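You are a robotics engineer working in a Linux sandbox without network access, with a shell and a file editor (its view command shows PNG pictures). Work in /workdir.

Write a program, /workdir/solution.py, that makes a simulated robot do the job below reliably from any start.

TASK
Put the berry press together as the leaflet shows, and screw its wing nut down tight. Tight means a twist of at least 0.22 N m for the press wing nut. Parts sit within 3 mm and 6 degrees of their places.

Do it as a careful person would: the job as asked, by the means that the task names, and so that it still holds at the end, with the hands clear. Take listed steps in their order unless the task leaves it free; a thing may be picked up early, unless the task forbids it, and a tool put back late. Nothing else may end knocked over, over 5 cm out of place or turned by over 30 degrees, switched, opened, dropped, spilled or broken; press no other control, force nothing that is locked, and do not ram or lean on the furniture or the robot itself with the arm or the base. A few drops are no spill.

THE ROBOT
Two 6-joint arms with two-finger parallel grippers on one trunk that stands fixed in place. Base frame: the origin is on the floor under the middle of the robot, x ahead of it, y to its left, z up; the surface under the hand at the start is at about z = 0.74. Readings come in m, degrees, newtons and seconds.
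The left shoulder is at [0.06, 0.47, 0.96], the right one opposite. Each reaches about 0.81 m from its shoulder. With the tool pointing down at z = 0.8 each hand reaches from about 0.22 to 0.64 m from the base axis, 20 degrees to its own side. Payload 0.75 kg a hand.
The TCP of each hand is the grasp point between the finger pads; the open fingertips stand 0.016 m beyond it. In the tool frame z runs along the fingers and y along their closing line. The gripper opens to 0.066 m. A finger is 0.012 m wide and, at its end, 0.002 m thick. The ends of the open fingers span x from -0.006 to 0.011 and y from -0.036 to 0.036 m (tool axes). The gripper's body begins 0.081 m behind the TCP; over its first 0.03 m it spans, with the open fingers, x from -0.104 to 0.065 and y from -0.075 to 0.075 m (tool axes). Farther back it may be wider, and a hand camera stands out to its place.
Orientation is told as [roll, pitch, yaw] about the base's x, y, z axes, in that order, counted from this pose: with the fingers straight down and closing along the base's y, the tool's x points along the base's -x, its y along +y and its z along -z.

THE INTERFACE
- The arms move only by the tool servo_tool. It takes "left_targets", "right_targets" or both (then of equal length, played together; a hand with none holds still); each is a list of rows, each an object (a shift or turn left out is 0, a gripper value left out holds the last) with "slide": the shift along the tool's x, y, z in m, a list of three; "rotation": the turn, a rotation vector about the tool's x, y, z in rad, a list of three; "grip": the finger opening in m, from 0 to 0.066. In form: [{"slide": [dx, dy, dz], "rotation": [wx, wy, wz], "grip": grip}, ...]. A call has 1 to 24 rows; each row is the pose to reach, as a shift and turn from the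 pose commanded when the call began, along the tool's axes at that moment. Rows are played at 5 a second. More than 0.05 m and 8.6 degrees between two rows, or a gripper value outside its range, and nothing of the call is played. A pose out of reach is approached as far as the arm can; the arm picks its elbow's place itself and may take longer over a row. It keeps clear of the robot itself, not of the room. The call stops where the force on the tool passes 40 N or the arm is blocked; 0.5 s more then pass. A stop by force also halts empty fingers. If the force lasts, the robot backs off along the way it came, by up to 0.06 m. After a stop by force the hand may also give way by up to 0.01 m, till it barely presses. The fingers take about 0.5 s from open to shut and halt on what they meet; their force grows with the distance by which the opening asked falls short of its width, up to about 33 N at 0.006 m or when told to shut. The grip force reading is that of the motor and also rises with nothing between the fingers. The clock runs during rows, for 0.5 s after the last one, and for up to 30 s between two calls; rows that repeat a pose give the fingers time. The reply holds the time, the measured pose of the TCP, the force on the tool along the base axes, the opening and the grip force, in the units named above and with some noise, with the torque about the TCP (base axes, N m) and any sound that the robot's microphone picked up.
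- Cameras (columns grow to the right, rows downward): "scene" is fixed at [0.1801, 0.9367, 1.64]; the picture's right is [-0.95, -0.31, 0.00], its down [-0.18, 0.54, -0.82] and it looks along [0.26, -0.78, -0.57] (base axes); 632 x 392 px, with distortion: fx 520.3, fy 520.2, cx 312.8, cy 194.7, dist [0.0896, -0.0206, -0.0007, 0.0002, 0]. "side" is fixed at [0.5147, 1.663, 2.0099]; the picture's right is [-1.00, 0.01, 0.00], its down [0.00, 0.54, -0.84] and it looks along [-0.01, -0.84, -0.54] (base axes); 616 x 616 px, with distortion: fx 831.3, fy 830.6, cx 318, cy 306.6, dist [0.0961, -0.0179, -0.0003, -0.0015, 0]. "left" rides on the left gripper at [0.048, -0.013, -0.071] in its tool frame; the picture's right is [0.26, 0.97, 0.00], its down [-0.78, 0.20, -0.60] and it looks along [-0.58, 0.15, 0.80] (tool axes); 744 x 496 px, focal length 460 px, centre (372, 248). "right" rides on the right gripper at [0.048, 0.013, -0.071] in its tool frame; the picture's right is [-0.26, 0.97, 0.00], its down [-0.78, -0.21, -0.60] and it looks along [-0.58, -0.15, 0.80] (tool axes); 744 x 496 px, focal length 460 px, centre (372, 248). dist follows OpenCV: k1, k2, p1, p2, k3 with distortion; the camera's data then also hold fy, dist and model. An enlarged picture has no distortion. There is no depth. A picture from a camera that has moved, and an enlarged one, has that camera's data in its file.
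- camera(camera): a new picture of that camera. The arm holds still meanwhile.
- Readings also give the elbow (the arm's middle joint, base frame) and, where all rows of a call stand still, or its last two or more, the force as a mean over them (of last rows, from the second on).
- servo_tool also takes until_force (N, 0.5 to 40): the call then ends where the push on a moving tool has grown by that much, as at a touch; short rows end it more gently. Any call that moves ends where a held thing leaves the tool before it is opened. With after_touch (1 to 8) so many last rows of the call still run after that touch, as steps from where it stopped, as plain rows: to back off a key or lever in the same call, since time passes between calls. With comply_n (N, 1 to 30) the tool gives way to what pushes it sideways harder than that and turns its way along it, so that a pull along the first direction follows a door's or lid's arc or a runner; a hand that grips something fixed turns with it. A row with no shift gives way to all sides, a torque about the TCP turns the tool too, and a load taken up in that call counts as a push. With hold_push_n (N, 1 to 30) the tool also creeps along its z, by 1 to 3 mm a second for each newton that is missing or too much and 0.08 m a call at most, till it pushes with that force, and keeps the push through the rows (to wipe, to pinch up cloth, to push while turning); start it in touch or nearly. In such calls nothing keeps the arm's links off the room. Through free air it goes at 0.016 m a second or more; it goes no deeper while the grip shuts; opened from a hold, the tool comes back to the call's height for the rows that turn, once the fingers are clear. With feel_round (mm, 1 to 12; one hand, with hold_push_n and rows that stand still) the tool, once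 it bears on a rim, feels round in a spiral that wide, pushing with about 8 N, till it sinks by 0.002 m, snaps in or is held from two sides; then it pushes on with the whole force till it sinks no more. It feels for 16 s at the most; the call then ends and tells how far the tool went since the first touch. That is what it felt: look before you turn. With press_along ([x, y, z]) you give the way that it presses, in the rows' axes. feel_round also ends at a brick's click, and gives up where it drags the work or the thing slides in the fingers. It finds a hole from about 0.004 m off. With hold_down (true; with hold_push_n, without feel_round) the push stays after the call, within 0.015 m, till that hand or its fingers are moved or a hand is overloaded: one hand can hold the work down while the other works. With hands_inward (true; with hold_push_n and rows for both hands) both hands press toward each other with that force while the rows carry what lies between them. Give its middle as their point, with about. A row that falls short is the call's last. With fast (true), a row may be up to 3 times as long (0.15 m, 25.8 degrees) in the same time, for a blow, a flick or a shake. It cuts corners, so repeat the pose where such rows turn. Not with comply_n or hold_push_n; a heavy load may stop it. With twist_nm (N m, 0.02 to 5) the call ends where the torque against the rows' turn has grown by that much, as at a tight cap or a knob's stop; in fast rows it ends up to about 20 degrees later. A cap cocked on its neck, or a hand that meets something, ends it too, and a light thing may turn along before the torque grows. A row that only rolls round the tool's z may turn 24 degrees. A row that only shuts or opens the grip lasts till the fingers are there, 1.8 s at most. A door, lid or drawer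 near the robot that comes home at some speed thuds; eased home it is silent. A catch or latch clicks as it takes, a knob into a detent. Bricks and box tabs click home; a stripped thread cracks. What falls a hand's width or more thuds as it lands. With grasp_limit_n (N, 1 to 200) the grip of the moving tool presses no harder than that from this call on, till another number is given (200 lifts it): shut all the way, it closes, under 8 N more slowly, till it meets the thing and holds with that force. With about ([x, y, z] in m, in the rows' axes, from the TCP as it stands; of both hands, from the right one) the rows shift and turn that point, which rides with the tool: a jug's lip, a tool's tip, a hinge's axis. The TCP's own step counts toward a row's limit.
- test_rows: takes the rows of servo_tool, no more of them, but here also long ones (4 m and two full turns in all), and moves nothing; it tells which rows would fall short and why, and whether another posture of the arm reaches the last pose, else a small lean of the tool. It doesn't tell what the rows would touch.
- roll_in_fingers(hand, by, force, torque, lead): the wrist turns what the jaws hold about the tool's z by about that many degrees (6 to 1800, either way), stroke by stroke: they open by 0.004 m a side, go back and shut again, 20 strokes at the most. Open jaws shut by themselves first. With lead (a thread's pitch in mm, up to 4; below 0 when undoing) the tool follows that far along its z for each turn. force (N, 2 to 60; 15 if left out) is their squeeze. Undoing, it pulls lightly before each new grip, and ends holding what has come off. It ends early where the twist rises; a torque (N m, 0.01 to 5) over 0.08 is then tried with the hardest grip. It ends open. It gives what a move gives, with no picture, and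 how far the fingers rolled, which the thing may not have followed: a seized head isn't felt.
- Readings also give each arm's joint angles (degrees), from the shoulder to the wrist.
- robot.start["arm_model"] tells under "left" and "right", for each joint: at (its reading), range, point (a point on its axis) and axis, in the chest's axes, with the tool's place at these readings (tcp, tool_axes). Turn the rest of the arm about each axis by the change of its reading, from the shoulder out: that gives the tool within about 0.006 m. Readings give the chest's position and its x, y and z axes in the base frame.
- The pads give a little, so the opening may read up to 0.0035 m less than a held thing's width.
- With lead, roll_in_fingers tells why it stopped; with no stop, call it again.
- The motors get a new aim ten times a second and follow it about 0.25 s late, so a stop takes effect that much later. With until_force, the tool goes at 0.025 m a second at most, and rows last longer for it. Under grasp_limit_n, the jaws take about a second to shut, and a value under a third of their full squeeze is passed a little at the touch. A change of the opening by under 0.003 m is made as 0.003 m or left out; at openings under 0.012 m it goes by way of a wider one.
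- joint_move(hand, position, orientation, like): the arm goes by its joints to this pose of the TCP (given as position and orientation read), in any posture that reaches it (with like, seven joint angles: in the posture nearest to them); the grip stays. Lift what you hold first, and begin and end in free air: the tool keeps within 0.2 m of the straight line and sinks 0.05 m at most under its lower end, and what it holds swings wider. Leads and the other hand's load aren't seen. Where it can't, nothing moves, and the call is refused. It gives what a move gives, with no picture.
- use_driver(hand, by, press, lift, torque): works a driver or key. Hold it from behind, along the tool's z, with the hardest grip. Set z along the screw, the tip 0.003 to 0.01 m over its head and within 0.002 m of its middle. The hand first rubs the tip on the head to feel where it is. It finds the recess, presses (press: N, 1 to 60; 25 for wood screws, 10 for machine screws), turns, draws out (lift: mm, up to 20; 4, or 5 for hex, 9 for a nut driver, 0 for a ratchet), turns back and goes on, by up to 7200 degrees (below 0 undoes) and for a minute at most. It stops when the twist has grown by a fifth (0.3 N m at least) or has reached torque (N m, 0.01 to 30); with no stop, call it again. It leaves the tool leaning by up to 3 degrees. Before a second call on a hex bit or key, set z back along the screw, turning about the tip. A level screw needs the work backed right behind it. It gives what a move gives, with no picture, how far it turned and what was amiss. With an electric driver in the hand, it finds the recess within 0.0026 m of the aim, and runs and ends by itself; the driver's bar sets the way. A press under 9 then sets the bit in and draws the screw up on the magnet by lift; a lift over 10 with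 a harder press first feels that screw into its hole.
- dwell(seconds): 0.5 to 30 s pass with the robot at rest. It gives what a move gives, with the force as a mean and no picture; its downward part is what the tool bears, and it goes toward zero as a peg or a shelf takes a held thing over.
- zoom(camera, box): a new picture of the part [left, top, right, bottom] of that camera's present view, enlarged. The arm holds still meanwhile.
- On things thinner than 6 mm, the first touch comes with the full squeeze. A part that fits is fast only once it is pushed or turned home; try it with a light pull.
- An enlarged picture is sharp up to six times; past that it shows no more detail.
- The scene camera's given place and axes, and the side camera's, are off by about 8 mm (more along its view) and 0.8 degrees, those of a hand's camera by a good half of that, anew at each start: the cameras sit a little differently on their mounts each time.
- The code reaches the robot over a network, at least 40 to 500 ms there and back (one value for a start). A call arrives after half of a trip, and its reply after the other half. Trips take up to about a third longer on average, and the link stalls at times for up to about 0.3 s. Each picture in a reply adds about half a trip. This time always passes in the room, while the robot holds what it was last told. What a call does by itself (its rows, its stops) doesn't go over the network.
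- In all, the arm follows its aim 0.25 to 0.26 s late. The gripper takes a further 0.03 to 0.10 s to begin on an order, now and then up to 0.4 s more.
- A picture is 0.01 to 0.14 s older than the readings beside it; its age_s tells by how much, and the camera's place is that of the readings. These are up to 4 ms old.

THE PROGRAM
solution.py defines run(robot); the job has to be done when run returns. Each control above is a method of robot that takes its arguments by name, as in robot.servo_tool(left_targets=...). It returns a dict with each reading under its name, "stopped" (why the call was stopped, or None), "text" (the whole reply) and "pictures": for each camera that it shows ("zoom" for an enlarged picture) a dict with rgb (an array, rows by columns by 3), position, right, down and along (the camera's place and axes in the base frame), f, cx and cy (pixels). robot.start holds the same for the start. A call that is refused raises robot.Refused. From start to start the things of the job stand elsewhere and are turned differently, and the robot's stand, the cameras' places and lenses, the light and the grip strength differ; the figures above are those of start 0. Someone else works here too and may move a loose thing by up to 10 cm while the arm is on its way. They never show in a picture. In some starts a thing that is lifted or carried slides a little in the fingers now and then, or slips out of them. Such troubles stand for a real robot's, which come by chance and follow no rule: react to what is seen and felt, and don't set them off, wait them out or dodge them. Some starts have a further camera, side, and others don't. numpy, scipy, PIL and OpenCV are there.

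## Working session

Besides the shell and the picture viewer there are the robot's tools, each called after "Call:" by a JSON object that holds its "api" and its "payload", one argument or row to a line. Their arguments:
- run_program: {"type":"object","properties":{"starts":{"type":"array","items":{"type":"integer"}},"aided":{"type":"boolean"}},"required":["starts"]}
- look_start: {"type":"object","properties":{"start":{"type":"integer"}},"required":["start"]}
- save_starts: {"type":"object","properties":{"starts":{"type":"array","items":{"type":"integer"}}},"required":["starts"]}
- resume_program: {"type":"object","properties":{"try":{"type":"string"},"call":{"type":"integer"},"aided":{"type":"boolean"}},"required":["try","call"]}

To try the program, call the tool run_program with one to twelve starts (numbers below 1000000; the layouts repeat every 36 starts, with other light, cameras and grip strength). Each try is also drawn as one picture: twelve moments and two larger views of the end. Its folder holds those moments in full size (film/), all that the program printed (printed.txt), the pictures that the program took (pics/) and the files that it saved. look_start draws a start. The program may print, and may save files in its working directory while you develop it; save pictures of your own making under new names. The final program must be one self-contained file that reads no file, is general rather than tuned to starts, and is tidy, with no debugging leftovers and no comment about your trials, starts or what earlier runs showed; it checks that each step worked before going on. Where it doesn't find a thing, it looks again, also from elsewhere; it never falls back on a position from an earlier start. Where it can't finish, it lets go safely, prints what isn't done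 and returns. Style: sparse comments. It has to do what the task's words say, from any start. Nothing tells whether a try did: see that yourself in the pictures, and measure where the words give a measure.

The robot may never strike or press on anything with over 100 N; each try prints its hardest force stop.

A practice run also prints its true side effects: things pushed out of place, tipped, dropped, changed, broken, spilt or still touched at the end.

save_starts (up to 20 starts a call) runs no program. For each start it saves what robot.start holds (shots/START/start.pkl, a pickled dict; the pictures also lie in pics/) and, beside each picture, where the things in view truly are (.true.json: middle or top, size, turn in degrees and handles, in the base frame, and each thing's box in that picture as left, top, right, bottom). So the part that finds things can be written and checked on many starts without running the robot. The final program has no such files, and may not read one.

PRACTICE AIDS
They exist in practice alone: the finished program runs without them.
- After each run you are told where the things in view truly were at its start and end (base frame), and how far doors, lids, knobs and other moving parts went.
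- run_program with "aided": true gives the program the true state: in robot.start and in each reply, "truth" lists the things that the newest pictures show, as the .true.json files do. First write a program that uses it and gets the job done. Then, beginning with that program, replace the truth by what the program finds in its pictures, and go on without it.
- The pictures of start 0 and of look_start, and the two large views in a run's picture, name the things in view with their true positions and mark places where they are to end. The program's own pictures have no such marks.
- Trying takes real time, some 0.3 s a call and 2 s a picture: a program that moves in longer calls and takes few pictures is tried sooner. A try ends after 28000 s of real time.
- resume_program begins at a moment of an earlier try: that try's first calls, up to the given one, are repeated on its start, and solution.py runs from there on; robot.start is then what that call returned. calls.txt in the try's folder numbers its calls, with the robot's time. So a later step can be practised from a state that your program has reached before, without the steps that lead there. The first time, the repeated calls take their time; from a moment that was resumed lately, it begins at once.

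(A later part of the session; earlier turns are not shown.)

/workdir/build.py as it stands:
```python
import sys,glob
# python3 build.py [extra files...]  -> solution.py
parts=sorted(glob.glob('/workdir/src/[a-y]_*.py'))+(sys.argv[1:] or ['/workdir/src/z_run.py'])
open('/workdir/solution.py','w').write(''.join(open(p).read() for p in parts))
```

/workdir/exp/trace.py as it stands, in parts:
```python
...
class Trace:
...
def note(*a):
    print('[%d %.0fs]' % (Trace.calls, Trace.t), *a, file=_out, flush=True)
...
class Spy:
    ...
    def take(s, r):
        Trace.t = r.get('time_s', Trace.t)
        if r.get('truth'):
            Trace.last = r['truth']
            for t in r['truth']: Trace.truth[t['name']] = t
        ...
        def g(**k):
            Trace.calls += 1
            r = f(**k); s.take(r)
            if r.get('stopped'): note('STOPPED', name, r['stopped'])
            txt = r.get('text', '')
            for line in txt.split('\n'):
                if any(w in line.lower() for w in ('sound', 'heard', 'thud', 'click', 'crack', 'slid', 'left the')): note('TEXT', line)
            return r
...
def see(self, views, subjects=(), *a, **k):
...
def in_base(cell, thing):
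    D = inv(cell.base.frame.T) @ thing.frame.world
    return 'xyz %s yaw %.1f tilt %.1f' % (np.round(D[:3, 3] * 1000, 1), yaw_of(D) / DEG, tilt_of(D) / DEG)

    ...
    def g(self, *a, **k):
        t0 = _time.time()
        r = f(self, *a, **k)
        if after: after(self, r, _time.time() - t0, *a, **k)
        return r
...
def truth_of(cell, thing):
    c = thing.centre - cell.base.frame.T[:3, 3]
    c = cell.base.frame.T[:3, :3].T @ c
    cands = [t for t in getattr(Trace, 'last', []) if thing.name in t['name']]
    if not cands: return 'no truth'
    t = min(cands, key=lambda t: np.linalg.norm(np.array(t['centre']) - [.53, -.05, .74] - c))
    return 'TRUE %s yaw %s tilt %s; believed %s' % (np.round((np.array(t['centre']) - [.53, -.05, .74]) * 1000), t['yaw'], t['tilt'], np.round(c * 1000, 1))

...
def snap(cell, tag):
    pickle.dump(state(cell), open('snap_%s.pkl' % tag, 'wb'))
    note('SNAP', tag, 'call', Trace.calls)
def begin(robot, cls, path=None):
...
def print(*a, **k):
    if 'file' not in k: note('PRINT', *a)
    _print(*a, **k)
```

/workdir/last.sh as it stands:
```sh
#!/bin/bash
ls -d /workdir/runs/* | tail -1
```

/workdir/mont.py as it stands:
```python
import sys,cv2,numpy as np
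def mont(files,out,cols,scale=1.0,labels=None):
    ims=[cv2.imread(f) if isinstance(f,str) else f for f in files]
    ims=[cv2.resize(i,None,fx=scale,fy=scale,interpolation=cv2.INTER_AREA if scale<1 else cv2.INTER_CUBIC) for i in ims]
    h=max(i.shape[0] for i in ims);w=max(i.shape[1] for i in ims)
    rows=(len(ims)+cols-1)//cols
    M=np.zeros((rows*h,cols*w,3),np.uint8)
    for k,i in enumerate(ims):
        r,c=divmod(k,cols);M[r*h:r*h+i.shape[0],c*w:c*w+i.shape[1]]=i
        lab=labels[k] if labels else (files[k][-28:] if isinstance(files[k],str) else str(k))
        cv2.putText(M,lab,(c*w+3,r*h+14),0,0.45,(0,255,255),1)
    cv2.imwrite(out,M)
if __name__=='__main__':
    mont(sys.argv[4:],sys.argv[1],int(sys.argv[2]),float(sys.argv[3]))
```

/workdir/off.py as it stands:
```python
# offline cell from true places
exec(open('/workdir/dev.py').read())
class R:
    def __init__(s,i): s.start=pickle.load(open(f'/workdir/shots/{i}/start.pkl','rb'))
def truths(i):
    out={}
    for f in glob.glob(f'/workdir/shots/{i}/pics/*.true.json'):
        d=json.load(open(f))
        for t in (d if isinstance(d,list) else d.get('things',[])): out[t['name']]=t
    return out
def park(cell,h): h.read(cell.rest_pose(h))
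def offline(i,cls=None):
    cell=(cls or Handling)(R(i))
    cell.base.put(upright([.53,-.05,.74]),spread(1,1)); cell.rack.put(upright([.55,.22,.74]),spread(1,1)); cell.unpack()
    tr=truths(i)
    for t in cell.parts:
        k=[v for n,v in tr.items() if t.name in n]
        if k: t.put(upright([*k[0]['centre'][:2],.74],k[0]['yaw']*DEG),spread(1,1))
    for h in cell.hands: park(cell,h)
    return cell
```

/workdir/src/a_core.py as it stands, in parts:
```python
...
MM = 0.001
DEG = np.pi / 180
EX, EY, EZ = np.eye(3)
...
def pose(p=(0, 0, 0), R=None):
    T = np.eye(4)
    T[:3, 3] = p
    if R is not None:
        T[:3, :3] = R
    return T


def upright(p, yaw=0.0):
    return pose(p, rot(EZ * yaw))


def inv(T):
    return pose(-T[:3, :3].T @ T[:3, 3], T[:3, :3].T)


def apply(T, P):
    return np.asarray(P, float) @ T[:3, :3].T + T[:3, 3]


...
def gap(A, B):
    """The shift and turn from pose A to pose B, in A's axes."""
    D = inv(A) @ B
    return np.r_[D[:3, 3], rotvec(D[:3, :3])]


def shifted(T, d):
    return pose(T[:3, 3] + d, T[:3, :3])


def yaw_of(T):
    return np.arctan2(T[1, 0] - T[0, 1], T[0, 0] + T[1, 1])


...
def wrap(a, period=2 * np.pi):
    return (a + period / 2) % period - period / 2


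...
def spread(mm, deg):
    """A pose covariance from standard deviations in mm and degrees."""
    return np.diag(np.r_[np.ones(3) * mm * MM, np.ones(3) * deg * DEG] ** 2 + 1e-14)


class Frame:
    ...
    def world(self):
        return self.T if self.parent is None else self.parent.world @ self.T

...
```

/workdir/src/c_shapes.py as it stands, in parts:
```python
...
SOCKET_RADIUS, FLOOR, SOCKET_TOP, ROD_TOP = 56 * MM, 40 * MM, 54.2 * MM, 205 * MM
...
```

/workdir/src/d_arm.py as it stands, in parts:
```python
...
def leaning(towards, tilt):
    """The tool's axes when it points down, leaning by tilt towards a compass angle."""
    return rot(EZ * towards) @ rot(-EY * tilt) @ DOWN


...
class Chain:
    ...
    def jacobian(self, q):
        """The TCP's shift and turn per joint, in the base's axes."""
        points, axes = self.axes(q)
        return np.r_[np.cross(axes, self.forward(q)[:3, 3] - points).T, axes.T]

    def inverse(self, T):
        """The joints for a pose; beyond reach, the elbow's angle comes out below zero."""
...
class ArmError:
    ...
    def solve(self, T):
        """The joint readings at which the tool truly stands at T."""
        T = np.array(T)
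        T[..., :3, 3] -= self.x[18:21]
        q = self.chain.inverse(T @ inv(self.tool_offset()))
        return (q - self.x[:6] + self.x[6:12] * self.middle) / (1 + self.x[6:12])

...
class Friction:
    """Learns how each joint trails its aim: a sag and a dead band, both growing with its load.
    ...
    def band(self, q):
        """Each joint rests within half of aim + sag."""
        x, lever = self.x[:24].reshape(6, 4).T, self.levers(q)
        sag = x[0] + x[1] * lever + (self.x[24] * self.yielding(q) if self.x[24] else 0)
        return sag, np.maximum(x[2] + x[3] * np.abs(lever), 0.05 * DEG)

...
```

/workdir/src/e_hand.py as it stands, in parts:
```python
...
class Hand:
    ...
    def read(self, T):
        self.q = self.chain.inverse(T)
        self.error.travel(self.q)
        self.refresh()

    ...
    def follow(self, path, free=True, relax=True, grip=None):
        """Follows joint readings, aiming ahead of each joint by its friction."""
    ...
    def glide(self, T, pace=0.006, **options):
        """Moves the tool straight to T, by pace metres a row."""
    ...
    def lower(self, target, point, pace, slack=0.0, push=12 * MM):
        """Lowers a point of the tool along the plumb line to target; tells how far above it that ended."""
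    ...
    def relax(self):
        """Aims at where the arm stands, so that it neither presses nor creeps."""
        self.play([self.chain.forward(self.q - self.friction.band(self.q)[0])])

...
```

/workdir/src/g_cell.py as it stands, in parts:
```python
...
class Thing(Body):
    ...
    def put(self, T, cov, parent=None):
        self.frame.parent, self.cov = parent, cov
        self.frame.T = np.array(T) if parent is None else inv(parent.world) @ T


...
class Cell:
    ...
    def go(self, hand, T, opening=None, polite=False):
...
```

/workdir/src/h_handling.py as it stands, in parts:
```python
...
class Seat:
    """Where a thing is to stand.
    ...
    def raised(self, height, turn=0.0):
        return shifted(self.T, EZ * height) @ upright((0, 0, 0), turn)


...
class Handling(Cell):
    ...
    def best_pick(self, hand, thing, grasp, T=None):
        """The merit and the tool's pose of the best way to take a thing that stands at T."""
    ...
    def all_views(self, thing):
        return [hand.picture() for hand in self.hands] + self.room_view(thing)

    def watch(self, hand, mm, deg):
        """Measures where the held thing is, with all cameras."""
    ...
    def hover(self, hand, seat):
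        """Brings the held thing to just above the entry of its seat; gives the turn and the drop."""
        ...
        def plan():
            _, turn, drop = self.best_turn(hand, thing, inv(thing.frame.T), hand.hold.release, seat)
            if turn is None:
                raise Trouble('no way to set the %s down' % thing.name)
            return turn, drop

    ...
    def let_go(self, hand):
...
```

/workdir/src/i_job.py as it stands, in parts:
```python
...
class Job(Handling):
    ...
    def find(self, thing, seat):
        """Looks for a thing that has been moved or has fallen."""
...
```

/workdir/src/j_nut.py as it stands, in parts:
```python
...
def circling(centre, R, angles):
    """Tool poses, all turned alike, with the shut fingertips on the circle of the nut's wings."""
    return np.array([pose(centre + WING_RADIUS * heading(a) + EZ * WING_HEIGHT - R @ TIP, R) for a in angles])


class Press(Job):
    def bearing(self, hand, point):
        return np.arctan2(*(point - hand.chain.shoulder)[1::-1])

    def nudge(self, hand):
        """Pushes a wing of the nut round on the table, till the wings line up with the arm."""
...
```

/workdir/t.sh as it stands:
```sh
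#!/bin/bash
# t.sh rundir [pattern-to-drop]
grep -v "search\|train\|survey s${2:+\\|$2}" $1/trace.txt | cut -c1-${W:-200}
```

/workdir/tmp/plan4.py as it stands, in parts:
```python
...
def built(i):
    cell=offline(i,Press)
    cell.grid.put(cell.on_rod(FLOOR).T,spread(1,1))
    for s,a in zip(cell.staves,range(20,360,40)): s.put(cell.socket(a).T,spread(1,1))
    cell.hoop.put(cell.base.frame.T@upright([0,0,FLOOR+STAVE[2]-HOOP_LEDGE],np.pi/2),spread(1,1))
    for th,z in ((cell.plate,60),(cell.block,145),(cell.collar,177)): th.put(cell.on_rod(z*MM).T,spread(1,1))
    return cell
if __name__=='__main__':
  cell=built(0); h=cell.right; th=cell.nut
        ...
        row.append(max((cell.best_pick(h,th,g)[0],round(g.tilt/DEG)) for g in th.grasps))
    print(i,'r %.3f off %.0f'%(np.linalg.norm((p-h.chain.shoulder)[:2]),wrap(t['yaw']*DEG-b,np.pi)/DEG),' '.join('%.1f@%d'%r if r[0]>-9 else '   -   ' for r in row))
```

View /workdir/runs/021_start0/film.png

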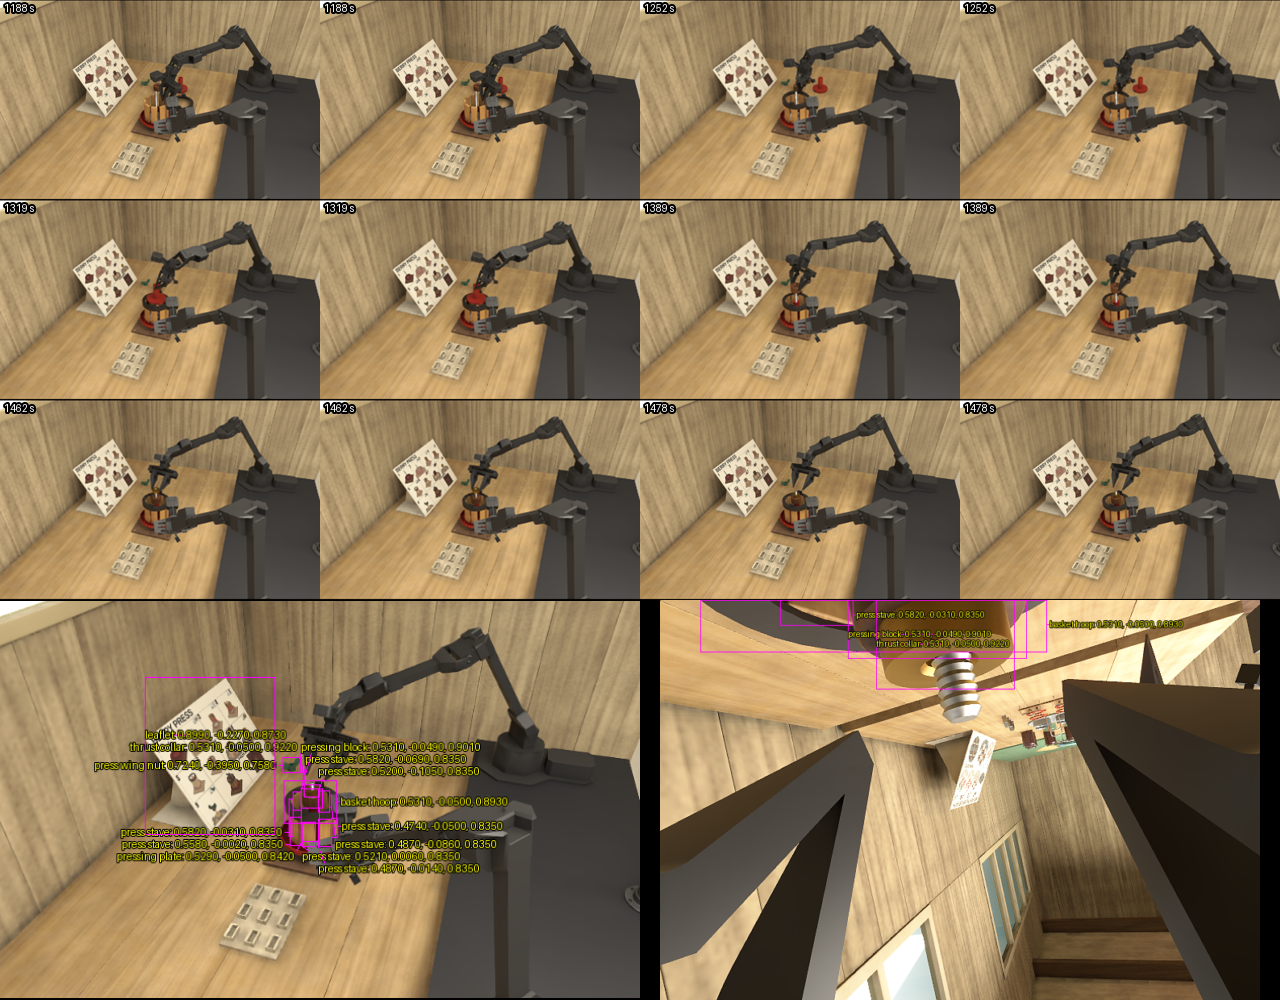

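```bash
cd /workdir && cat > exp/e7.py <<'EOF'

def look(cell, tag, mm=2, deg=15):
    nut = cell.nut
    nut.cov = spread([mm, mm, mm], [3, 3, deg])
    fit = cell.see(cell.all_views(nut), [nut], least=0.5)
    note('LOOK', tag, bool(fit), in_base(cell, nut), truth_of(cell, nut))

def run(robot):
    cell = begin(robot, Press, '/workdir/runs/021_start0/snap_collar.pkl')
    t0 = _time.time()
    nut, hand = cell.nut, cell.right
    seat = Seat(cell.base.frame.T @ pose(EZ * (ROD_TOP - 3 * MM)), 3 * MM, stroke=90 * DEG)
    for _ in range(3):
        try:
            _, grasp, goal = cell.plan(nut, seat)
            break
        except Trouble as t:
            print(t)
            cell.nudge(hand)
            place = nut.frame.world
            cell.find(nut, seat)
            note('nut now', in_base(cell, nut), truth_of(cell, nut), 'off %.0f' % (wrap(yaw_of(nut.frame.world) - cell.bearing(hand, nut.centre), np.pi) / DEG))
    cell.take(hand, nut, grasp)
    turn, drop = cell.hover(hand, seat)
    note('hover', in_base(cell, nut), truth_of(cell, nut), turn / DEG)
    Trace.slides = True
    left = hand.lower(seat.raised(-3 * MM)[:3, 3], nut.frame.T[:3, 3], 2 * MM, 0.5 * MM, 4 * MM)
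    Trace.slides = False
    note('lowered', left, in_base(cell, nut))
    cell.watch(hand, 1, 2)
    note('watched', in_base(cell, nut), truth_of(cell, nut))
    z = gap(seat.T, nut.frame.world)[2]
    grip = inv(nut.frame.T)
    for k in range(3):
        poses = np.array([seat.raised(z - 3 * MM, turn - a * DEG) @ grip for a in np.linspace(30 * k, 30 * k + 30, 9)[1:]])
        hand.follow(hand.error.solve(poses), free=False, relax=False)
        note('stroke', k, in_base(cell, nut), 'F', hand.force, 'T', hand.torque, 'w', hand.width)
        cell.watch(hand, 1, 2)
        note('watched', in_base(cell, nut), truth_of(cell, nut))
    cell.let_go(hand)
    nut.frame.parent = None
    look(cell, 'released')
    snap(cell, 'started')
    note('real', _time.time() - t0)
EOF
python3 build.py exp/trace.py exp/e7.py
```

```text
(no output)
```

Call:
{"api": "resume_program", "payload": {
  "try": "021_start0",
  "call": 869,
  "aided": true
}}

```text
start 0: the program crashed; ended at 1487 s after 3 calls; force stops 0; side effects: none; picture: runs/022_start0/film.png
truly, at the start (base frame, m): press stave middle [0.502, 0.284, 0.803], turned -90.0 degrees; press stave middle [0.502, 0.22, 0.803], turned -90.0 degrees; press stave middle [0.502, 0.156, 0.803], turned -90.0 degrees; press stave middle [0.55, 0.284, 0.803], turned -90.0 degrees; press stave middle [0.55, 0.22, 0.803], turned -90.0 degrees; press stave middle [0.55, 0.156, 0.803], turned -90.0 degrees; press stave middle [0.598, 0.284, 0.803], turned -90.0 degrees; press stave middle [0.598, 0.22, 0.803], turned -90.0 degrees; press stave middle [0.598, 0.156, 0.803], turned -90.0 degrees; drain grid middle [0.641, -0.251, 0.75], turned -78.0 degrees; basket hoop middle [0.449, -0.254, 0.758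], turned -88.0 degrees; pressing plate middle [0.497, -0.409, 0.783], turned -74.0 degrees; pressing block middle [0.632, -0.366, 0.756], turned -81.0 degrees; thrust collar middle [0.597, -0.468, 0.745], turned -83.0 degrees; press wing nut middle [0.724, -0.395, 0.758], turned -124.0 degrees
truly, at the end (base frame, m): press stave middle [0.582, -0.031, 0.835], turned -70.0 degrees; press stave middle [0.558, -0.098, 0.835], turned -150.0 degrees; press stave middle [0.474, -0.05, 0.835], turned -90.0 degrees; press stave middle [0.558, -0.002, 0.835], turned -28.0 degrees; press stave middle [0.521, 0.006, 0.835], turned 10.0 degrees; press stave middle [0.52, -0.105, 0.835], turned 170.0 degrees; press stave middle [0.582, -0.069, 0.835], turned -110.0 degrees; press stave middle [0.487, -0.086, 0.835], turned -49.0 degrees; press stave middle [0.487, -0.014, 0.835], turned -130.0 degrees; drain grid middle [0.531, -0.05, 0.79], turned 23.0 degrees; basket hoop middle [0.531, -0.05, 0.893], turned 90.0 degrees; pressing plate middle [0.529, -0.05, 0.842], turned 2.0 degrees; pressing block middle [0.531, -0.049, 0.901], turned 12.0 degrees; thrust collar middle [0.53, -0.05, 0.922], turned -30.0 degrees; press wing nut middle [0.724, -0.395, 0.758], turned -124.0 degrees; leaflet middle [0.899, -0.227, 0.873], turned -91.0 degrees
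Traceback (most recent call last):
  File "solution.py", line 2053, in run
    cell.take(hand, nut, grasp)
    ~~~~~~~~~^^^^^^^^^^^^^^^^^^
  File "solution.py", line 1575, in take
    raise Trouble('no way to take the ' + thing.name)
<run_path>.Trouble: no way to take the wing nut
```

```bash
cd /workdir; ./t.sh runs/022_start0; python3 - <<'EOF'
exec(open('/workdir/tmp/plan4.py').read().split("if __name__")[0])
cell=built(0); h=cell.right; th=cell.nut
for i in range(0,36,3):
    t=truths(i).get('press wing nut')
    if not t: continue
    p=np.array([*t['centre'][:2],.74]); b=cell.bearing(h,p); row=[]
    for off in range(-90,90,15):
        th.put(upright(p,b+off*DEG),spread(1,1))
        row.append(max((cell.best_pick(h,th,g)[0],round(g.tilt/DEG)) for g in th.grasps))
    print(i,p[:2],'r %.3f off %.0f'%(np.linalg.norm((p-h.chain.shoulder)[:2]),wrap(t['yaw']*DEG-b,np.pi)/DEG),' '.join('%.1f@%d'%r if r[0]>-9 else '   -   ' for r in row))
EOF
```

```text
[869 1478s] plan wing nut right tilt 45 direct 0.7s
[872 1487s] see#142 check_place ri/g nut:0.87(129) > right(-0.7 0.0 -0.7 | 0.1 -0.1 -0.1) wing nut(-0.8 -0.5 -0.2 | 0.1 0.0 0.8) 0.1s
0 [ 0.724 -0.395] r 0.668 off 50    -       -       -    -0.8@50 -0.4@55 -0.4@40 -0.4@35 -0.4@40 -0.4@55 -0.8@50    -       -   
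3 [ 0.709 -0.368] r 0.657 off 76    -       -       -    -0.6@50 -0.4@55 -0.4@35 -0.4@35 -0.4@35 -0.4@55 -0.6@50    -       -   
6 [ 0.756 -0.396] r 0.700 off 90    -       -       -       -    -0.8@55 -0.6@50 -0.6@40 -0.6@50 -0.8@55    -       -       -   
9 [ 0.707 -0.371] r 0.654 off 85    -       -       -    -0.6@50 -0.4@55 -0.4@35 -0.4@35 -0.4@35 -0.4@55 -0.6@50    -       -   
12 [ 0.704 -0.344] r 0.656 off 55    -       -       -    -0.6@50 -0.4@55 -0.4@35 -0.4@35 -0.4@35 -0.4@55 -0.6@50    -       -   
15 [ 0.712 -0.369] r 0.660 off 64    -       -       -    -0.7@50 -0.4@55 -0.4@35 -0.4@35 -0.4@35 -0.4@55 -0.7@50    -       -   
18 [ 0.629 -0.445] r 0.569 off 63 -0.7@30 -0.4@30 -0.3@30 -0.3@55 -0.2@55 -0.3@55 -0.6@30 -0.3@55 -0.2@55 -0.3@55 -0.3@30 -0.4@30
21 [ 0.704 -0.341] r 0.657 off 66    -       -       -    -0.6@50 -0.4@55 -0.4@35 -0.4@35 -0.4@35 -0.4@55 -0.6@50    -       -   
24 [ 0.705 -0.353] r 0.655 off 69    -       -       -    -0.6@50 -0.4@55 -0.4@35 -0.4@35 -0.4@35 -0.4@55 -0.6@50    -       -   
27 [ 0.701 -0.358] r 0.650 off 84    -       -       -    -0.6@50 -0.4@55 -0.4@35 -0.4@30 -0.4@35 -0.4@55 -0.6@50    -       -   
30 [ 0.719 -0.411] r 0.661 off 64    -       -       -    -0.7@50 -0.4@55 -0.4@35 -0.4@35 -0.4@35 -0.4@55 -0.7@50    -       -   
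33 [ 0.754 -0.313] r 0.711 off -82    -       -       -       -    -1.4@55 -0.7@55 -0.8@45 -0.7@55 -1.3@60    -       -       -   
```

```bash
cd /workdir && python3 - <<'EOF'
p='exp/e7.py'; s=open(p).read()
a=s.index("    for _ in range(3):\n        try:"); b=s.index("    cell.take(hand")
s=s[:a]+'''    for _ in range(3):
        if max(cell.best_pick(hand, nut, g)[0] for g in nut.grasps) > -0.6:
            break
        cell.nudge(hand)
        note('nudged')
        cell.find(nut, seat)
        note('nut now', in_base(cell, nut), truth_of(cell, nut), 'off %.0f' % (wrap(yaw_of(nut.frame.world) - cell.bearing(hand, nut.centre), np.pi) / DEG))
    _, grasp, goal = cell.plan(nut, seat)
'''+s[b:]
open(p,'w').write(s)
EOF
python3 build.py exp/trace.py exp/e7.py
```

```text
(no output)
```

Call:
{"api": "resume_program", "payload": {
  "try": "021_start0",
  "call": 869,
  "aided": true
}}

```text
start 0: the program ran to its end; ended at 1602 s after 67 calls; force stops 0; side effects: none; picture: runs/023_start0/film.png
truly, at the start (base frame, m): press stave middle [0.502, 0.284, 0.803], turned -90.0 degrees; press stave middle [0.502, 0.22, 0.803], turned -90.0 degrees; press stave middle [0.502, 0.156, 0.803], turned -90.0 degrees; press stave middle [0.55, 0.284, 0.803], turned -90.0 degrees; press stave middle [0.55, 0.22, 0.803], turned -90.0 degrees; press stave middle [0.55, 0.156, 0.803], turned -90.0 degrees; press stave middle [0.598, 0.284, 0.803], turned -90.0 degrees; press stave middle [0.598, 0.22, 0.803], turned -90.0 degrees; press stave middle [0.598, 0.156, 0.803], turned -90.0 degrees; drain grid middle [0.641, -0.251, 0.75], turned -78.0 degrees; basket hoop middle [0.449, -0.254, 0.758], turned -88.0 degrees; pressing plate middle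 [0.497, -0.409, 0.783], turned -74.0 degrees; pressing block middle [0.632, -0.366, 0.756], turned -81.0 degrees; thrust collar middle [0.597, -0.468, 0.745], turned -83.0 degrees; press wing nut middle [0.724, -0.395, 0.758], turned -124.0 degrees
truly, at the end (base frame, m): press stave middle [0.582, -0.031, 0.835], turned -70.0 degrees; press stave middle [0.558, -0.098, 0.835], turned -150.0 degrees; press stave middle [0.474, -0.05, 0.835], turned -90.0 degrees; press stave middle [0.558, -0.002, 0.835], turned -28.0 degrees; press stave middle [0.521, 0.006, 0.835], turned 10.0 degrees; press stave middle [0.52, -0.105, 0.835], turned 170.0 degrees; press stave middle [0.582, -0.069, 0.835], turned -110.0 degrees; press stave middle [0.487, -0.086, 0.835], turned -49.0 degrees; press stave middle [0.487, -0.014, 0.835], turned -130.0 degrees; drain grid middle [0.531, -0.05, 0.79], turned 23.0 degrees; basket hoop middle [0.531, -0.05, 0.893], turned 90.0 degrees; pressing plate middle [0.529, -0.05, 0.842], turned 2.0 degrees; pressing block middle [0.531, -0.049, 0.901], turned 12.0 degrees; thrust collar middle [0.53, -0.05, 0.922], turned -30.0 degrees; press wing nut middle [0.53, -0.05, 0.955], turned -180.0 degrees
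```

```bash
cd /workdir; ./t.sh $(./last.sh)
```

```text
[872 1485s] see#142 check_place ri/g nut:0.87(161) > right(-0.1 0.0 -0.0 | 0.0 -0.0 -0.0) wing nut(-0.8 0.6 -0.0 | 0.0 0.0 0.6) 0.1s
[875 1490s] see#143 check_place ri/g nut:0.78(199) > right(-0.2 -0.1 -0.3 | 0.0 -0.1 -0.0) wing nut(0.7 -0.0 -0.1 | 0.1 0.1 0.1) 0.1s
[876 1492s] grip right 0 -> 0.0 25.8 q [ 8. 63. 52. -2. 30.  8.]
[879 1501s] nudged
[886 1525s] nut now xyz [ 199.4 -345.9   -0.4] yaw 18.5 tilt 0.1 TRUE [ 200. -346.   18.] yaw -161.0 tilt 0; believed [ 199.4 -345.9   17. ] off 14
[886 1525s] plan wing nut right tilt 40 direct 0.3s
[889 1539s] see#145 check_place ri/g nut:0.89(139) > right(-0.2 0.0 -0.2 | -0.0 -0.1 0.0) wing nut(-0.9 -0.4 -0.0 | -0.1 0.0 -0.1) 0.1s
[891 1542s] see#146 check_place ri/g nut:0.80(204) > right(-0.3 -0.1 -0.4 | 0.0 -0.0 -0.0) wing nut(0.4 0.5 -0.1 | 0.0 0.0 -0.2) 0.1s
[893 1545s] see#147 check_place ri/g nut:0.78(216) > right(-0.0 -0.0 -0.1 | -0.0 -0.0 0.0) wing nut(0.3 0.1 -0.0 | -0.1 0.1 0.2) 0.1s
[896 1550s] grip right 0 -> 25.2 33.1 q [  3.  69.  52.  29.  21. -37.]
[904 1571s] see#148 watch le/base:0.94(24) le/g nut:0.87(75) ri/base:0.80(25) ri/rack:0.76(92) ri/g nut:0.76(197) si/base:0.88(290) si/g nut:0.78(138) > left(0.2 0.3 0.4 | -0.1 0.0 -0.0) right(-0.3 0.
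[908 1574s] see#149 watch le/base:0.96(24) le/g nut:0.87(75) ri/base:0.78(23) ri/rack:0.71(69) ri/g nut:0.74(199) si/base:0.89(309) si/g nut:0.76(138) > left(-0.1 0.1 0.2 | -0.0 -0.0 -0.0) right(-0.1 
[910 1578s] hover xyz [ -0.2   0.2 210. ] yaw 90.3 tilt 0.2 TRUE [  0.   0. 227.] yaw -90.0 tilt 1; believed [ -0.3   0.1 227.5] 90.0
[911 1579s]       slide miss [ 0.3 -0.1  0.8] z 208.8 F [0.1 0.9 2. ] w 25.1
[912 1580s]       slide miss [ 0.1 -0.1 -3. ] z 203.8 F [-15.1  -7.6  -1.9] w 25.1
[913 1581s]       slide miss [0.3 0.  2.1] z 203.9 F [5.1 1.8 0.9] w 25.1
[914 1582s]       slide miss [ 0.  -0.2  2.3] z 202.2 F [4.4 2.2 1.5] w 25.1
[915 1584s]       slide miss [-0.4  0.   0.5] z 198.6 F [8.  3.4 1.9] w 25.1
[915 1584s] lowered -0.00040689623786982487 xyz [ -0.3  -0.1 198.6] yaw 90.1 tilt 0.5
[918 1584s] see#150 watch le/base:1.00(4) le/g nut:0.89(74) ri/rack:0.90(9) ri/g nut:0.77(200) si/base:0.85(420) si/g nut:0.78(137) > left(-0.0 0.0 0.2 | 0.0 0.0 -0.0) right(-0.0 -0.1 0.2 | 0.0 0.0 -0
[918 1584s] watched xyz [  0.2   0.  198.1] yaw 90.0 tilt 0.6 TRUE [  0.   0. 216.] yaw -90.0 tilt 0; believed [ -0.    0.  215.6]
[919 1587s] stroke 0 xyz [  0.   -0.2 198.6] yaw 60.1 tilt 0.5 F [12.4  6.6  0.7] T [-0.08  0.17  0.21] w 0.0251
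[922 1587s] see#151 watch le/base:1.00(4) le/g nut:0.81(63) ri/rack:0.81(106) ri/g nut:0.77(198) si/base:0.82(418) si/g nut:0.85(98) > left(-0.1 -0.0 0.2 | 0.0 -0.0 -0.0) right(-0.2 0.1 0.3 | -0.0 0.1
[922 1587s] watched xyz [  0.1   0.  198.2] yaw 60.2 tilt 0.5 TRUE [  0.   0. 215.] yaw -120.0 tilt 0; believed [ -0.    0.1 215.6]
[923 1591s] stroke 1 xyz [ -0.3   0.2 198.7] yaw 30.0 tilt 0.1 F [-10.8 -10.9   1.7] T [ 0.16 -0.07  0.12] w 0.0251
[926 1591s] see#152 watch le/base:1.00(4) le/g nut:0.87(57) ri/g nut:0.77(199) si/base:0.82(417) si/g nut:0.86(87) > left(-0.0 0.0 0.0 | 0.0 -0.0 -0.0) right(0.1 -0.1 0.3 | 0.0 -0.1 0.0) side(0.0 0.0 
[926 1591s] watched xyz [  0.    0.1 198.1] yaw 30.0 tilt 0.3 TRUE [  0.   0. 215.] yaw -150.0 tilt 0; believed [ -0.    0.2 215.6]
[927 1595s] stroke 2 xyz [  0.    0.1 198.5] yaw 0.0 tilt 0.3 F [ -8.8 -11.2   0.2] T [0.11 0.05 0.17] w 0.0251
[930 1595s] see#153 watch le/base:1.00(4) le/g nut:0.94(39) ri/g nut:0.73(198) si/base:0.81(421) si/g nut:0.83(81) > left(-0.0 0.0 -0.0 | 0.0 0.0 -0.0) right(0.1 -0.1 0.4 | 0.0 -0.1 0.1) side(0.0 -0.0
[930 1595s] watched xyz [ -0.   -0.  197.9] yaw -0.0 tilt 0.5 TRUE [  0.   0. 215.] yaw -180.0 tilt 0; believed [  0.    0.1 215.4]
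[932 1599s] grip right 38 -> 38.1 0.0 q [ 50.  50.  49. -34.  56.  67.]
[936 1602s] see#154 look le/base:1.00(4) le/g nut:0.78(107) ri/g nut:0.73(221) si/base:0.80(427) si/g nut:0.80(135) > left(-0.1 -0.1 -0.0 | 0.0 -0.0 -0.0) right(0.2 0.1 0.1 | 0.0 -0.0 0.0) side(0.0 -0
[936 1602s] LOOK released True xyz [ -0.    0.1 197.9] yaw -0.3 tilt 0.2 TRUE [  0.   0. 215.] yaw -180.0 tilt 0; believed [  0.    0.1 215.3]
[936 1602s] SNAP started call 936
[936 1602s] real 117.46122598648071
```

```bash
cd /workdir && R=$(./last.sh); ls $R | grep v154; python3 mont.py tmp/m.png 3 0.8 $R/v154_*.jpg
```

```text
v154_left.jpg
v154_right.jpg
v154_side.jpg
```

View /workdir/tmp/m.png

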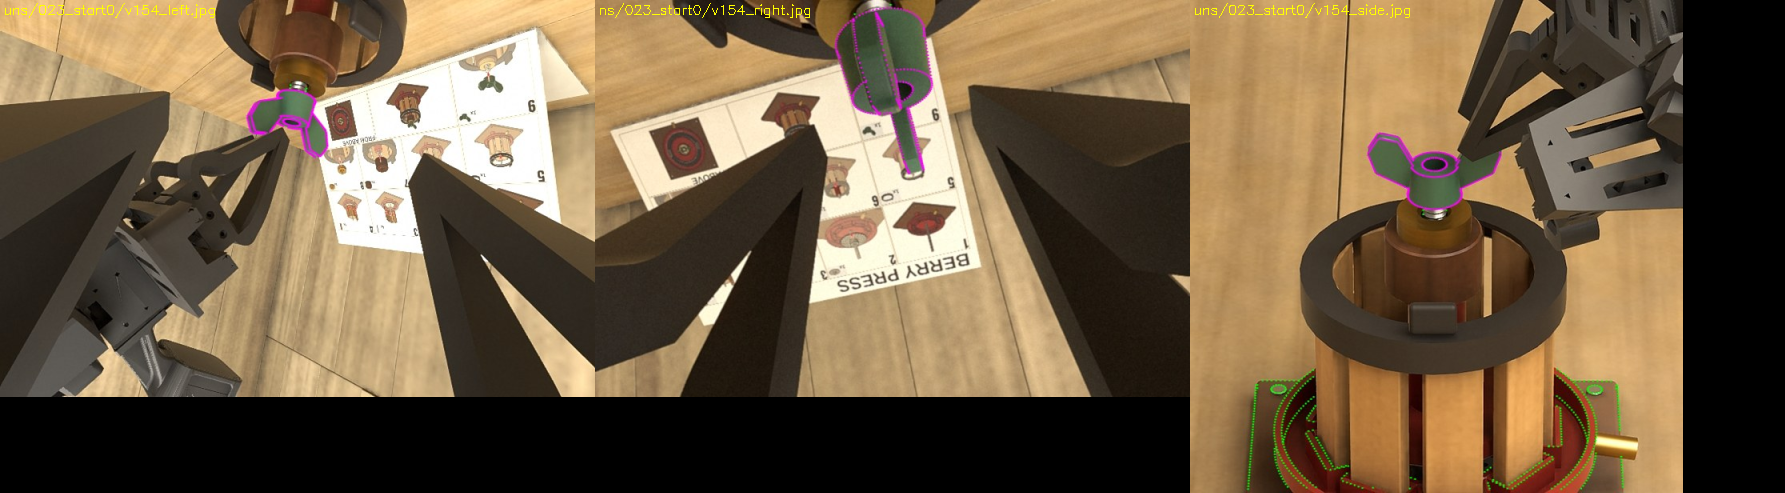

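```bash
cd /workdir
cat > exp/e8.py <<'EOF'

def look(cell, tag, mm=1, deg=15):
    nut = cell.nut
    nut.cov = spread([0.5, 0.5, mm], [1, 1, deg])
    fit = cell.see(cell.all_views(nut), [nut], least=0.5)
    note('LOOK', tag, bool(fit), in_base(cell, nut), truth_of(cell, nut)[:45])

def contact(hand, point):
    sag, half = hand.friction.band(hand.q)
    lag = hand.chain.inverse(hand.aim) + sag - hand.q
    J = hand.chain.jacobian(hand.q)
    P = J[:3] + np.cross(J[3:].T, hand.tool.T[:3, :3] @ point).T
    A = P.T / (Friction.STIFFNESS * half)[:, None]
    return np.linalg.lstsq(A, lag / half, rcond=None)[0], lag / half

def run(robot):
    cell = begin(robot, Press, '/workdir/runs/023_start0/snap_started.pkl')
    nut, hand = cell.nut, cell.right
    centre = nut.frame.world[:3, 3].copy()
    towards = cell.bearing(hand, centre)
    R = leaning(towards, 35 * DEG)
    a0 = yaw_of(nut.frame.world)
    z0 = centre[2]
    def at(turned, ahead=0.0):
        c = np.r_[centre[:2], z0 - max(turned, 0) * 3 * MM / (2 * np.pi)]
        return circling(c, R, [a0 + 20 * DEG - turned])[0]
    hand.glide(shifted(hand.tool.T, EZ * 0.02))
    hand.grip(0)
    cell.go(hand, shifted(at(-40 * DEG), EZ * 0.03))
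    hand.glide(at(-40 * DEG))
    turned = -40 * DEG
    log = []
    for stop in (180, 360, 720, 1000):
        angles = np.arange(turned, stop * DEG + 0.01, 10 * DEG)[1:]
        hand.follow(hand.error.solve(np.array([at(a) for a in angles])), free=False, relax=False)
        turned = angles[-1]
        tip = apply(hand.tool.T, TIP) - centre
        nut.put(upright([*centre[:2], z0 - turned * 3 * MM / (2 * np.pi)], a0 - turned), nut.cov)
        note('turned', stop, 'tip r %.1f a %.1f z %.1f' % (np.hypot(*tip[:2]) / MM, np.arctan2(tip[1], tip[0]) / DEG, tip[2] / MM), 'F', *contact(hand, TIP))
        look(cell, stop)
    for k in range(40):
        turned += 10 * DEG
        hand.follow(hand.error.solve(np.array([at(turned)])), free=False, relax=False)
        tip = apply(hand.tool.T, TIP) - centre
        a = np.arctan2(tip[1], tip[0])
        F, lag = contact(hand, TIP)
        torque = -np.cross(tip, F)[2]
        behind = wrap(a - (a0 + 20 * DEG - turned))
        note('step %.0f' % (turned / DEG), 'r %.1f a %.1f z %.1f behind %.1f' % (np.hypot(*tip[:2]) / MM, a / DEG, tip[2] / MM, behind / DEG), 'F', F, 'tq %.2f' % torque, lag, hand.force)
        if behind > 6 * DEG or k % 6 == 5:
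            nut.put(upright([*centre[:2], z0 - turned * 3 * MM / (2 * np.pi)], a - 20 * DEG), nut.cov)
            look(cell, k)
        if torque > 0.25:
            break
    hand.relax()
    look(cell, 'relaxed', 1, 3)
    snap(cell, 'seated')
EOF
python3 build.py exp/trace.py exp/e8.py
```

```text
(no output)
```

Call:
{"api": "resume_program", "payload": {
  "try": "023_start0",
  "call": 936,
  "aided": true
}}

```text
start 0: the program ran to its end; ended at 1745 s after 139 calls; force stops 0; side effects: none; picture: runs/024_start0/film.png
truly, at the start (base frame, m): press stave middle [0.502, 0.284, 0.803], turned -90.0 degrees; press stave middle [0.502, 0.22, 0.803], turned -90.0 degrees; press stave middle [0.502, 0.156, 0.803], turned -90.0 degrees; press stave middle [0.55, 0.284, 0.803], turned -90.0 degrees; press stave middle [0.55, 0.22, 0.803], turned -90.0 degrees; press stave middle [0.55, 0.156, 0.803], turned -90.0 degrees; press stave middle [0.598, 0.284, 0.803], turned -90.0 degrees; press stave middle [0.598, 0.22, 0.803], turned -90.0 degrees; press stave middle [0.598, 0.156, 0.803], turned -90.0 degrees; drain grid middle [0.641, -0.251, 0.75], turned -78.0 degrees; basket hoop middle [0.449, -0.254, 0.758], turned -88.0 degrees; pressing plate middle [0.497, -0.409, 0.783], turned -74.0 degrees; pressing block middle [0.632, -0.366, 0.756], turned -81.0 degrees; thrust collar middle [0.597, -0.468, 0.745], turned -83.0 degrees; press wing nut middle [0.724, -0.395, 0.758], turned -124.0 degrees
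truly, at the end (base frame, m): press stave middle [0.582, -0.031, 0.835], turned -70.0 degrees; press stave middle [0.558, -0.098, 0.835], turned -150.0 degrees; press stave middle [0.474, -0.05, 0.835], turned -90.0 degrees; press stave middle [0.558, -0.002, 0.835], turned -28.0 degrees; press stave middle [0.521, 0.006, 0.835], turned 10.0 degrees; press stave middle [0.52, -0.105, 0.835], turned 170.0 degrees; press stave middle [0.582, -0.069, 0.835], turned -110.0 degrees; press stave middle [0.487, -0.086, 0.835], turned -49.0 degrees; press stave middle [0.487, -0.014, 0.835], turned -130.0 degrees; drain grid middle [0.531, -0.05, 0.79], turned 23.0 degrees; basket hoop middle [0.531, -0.05, 0.893], turned 90.0 degrees; pressing plate middle [0.529, -0.05, 0.842], turned 2.0 degrees; pressing block middle [0.531, -0.049, 0.901], turned 12.0 degrees; thrust collar middle [0.53, -0.05, 0.922], turned -30.0 degrees; press wing nut middle [0.53, -0.05, 0.952], turned -131.0 degrees; leaflet middle [0.899, -0.227, 0.873], turned -91.0 degrees
```

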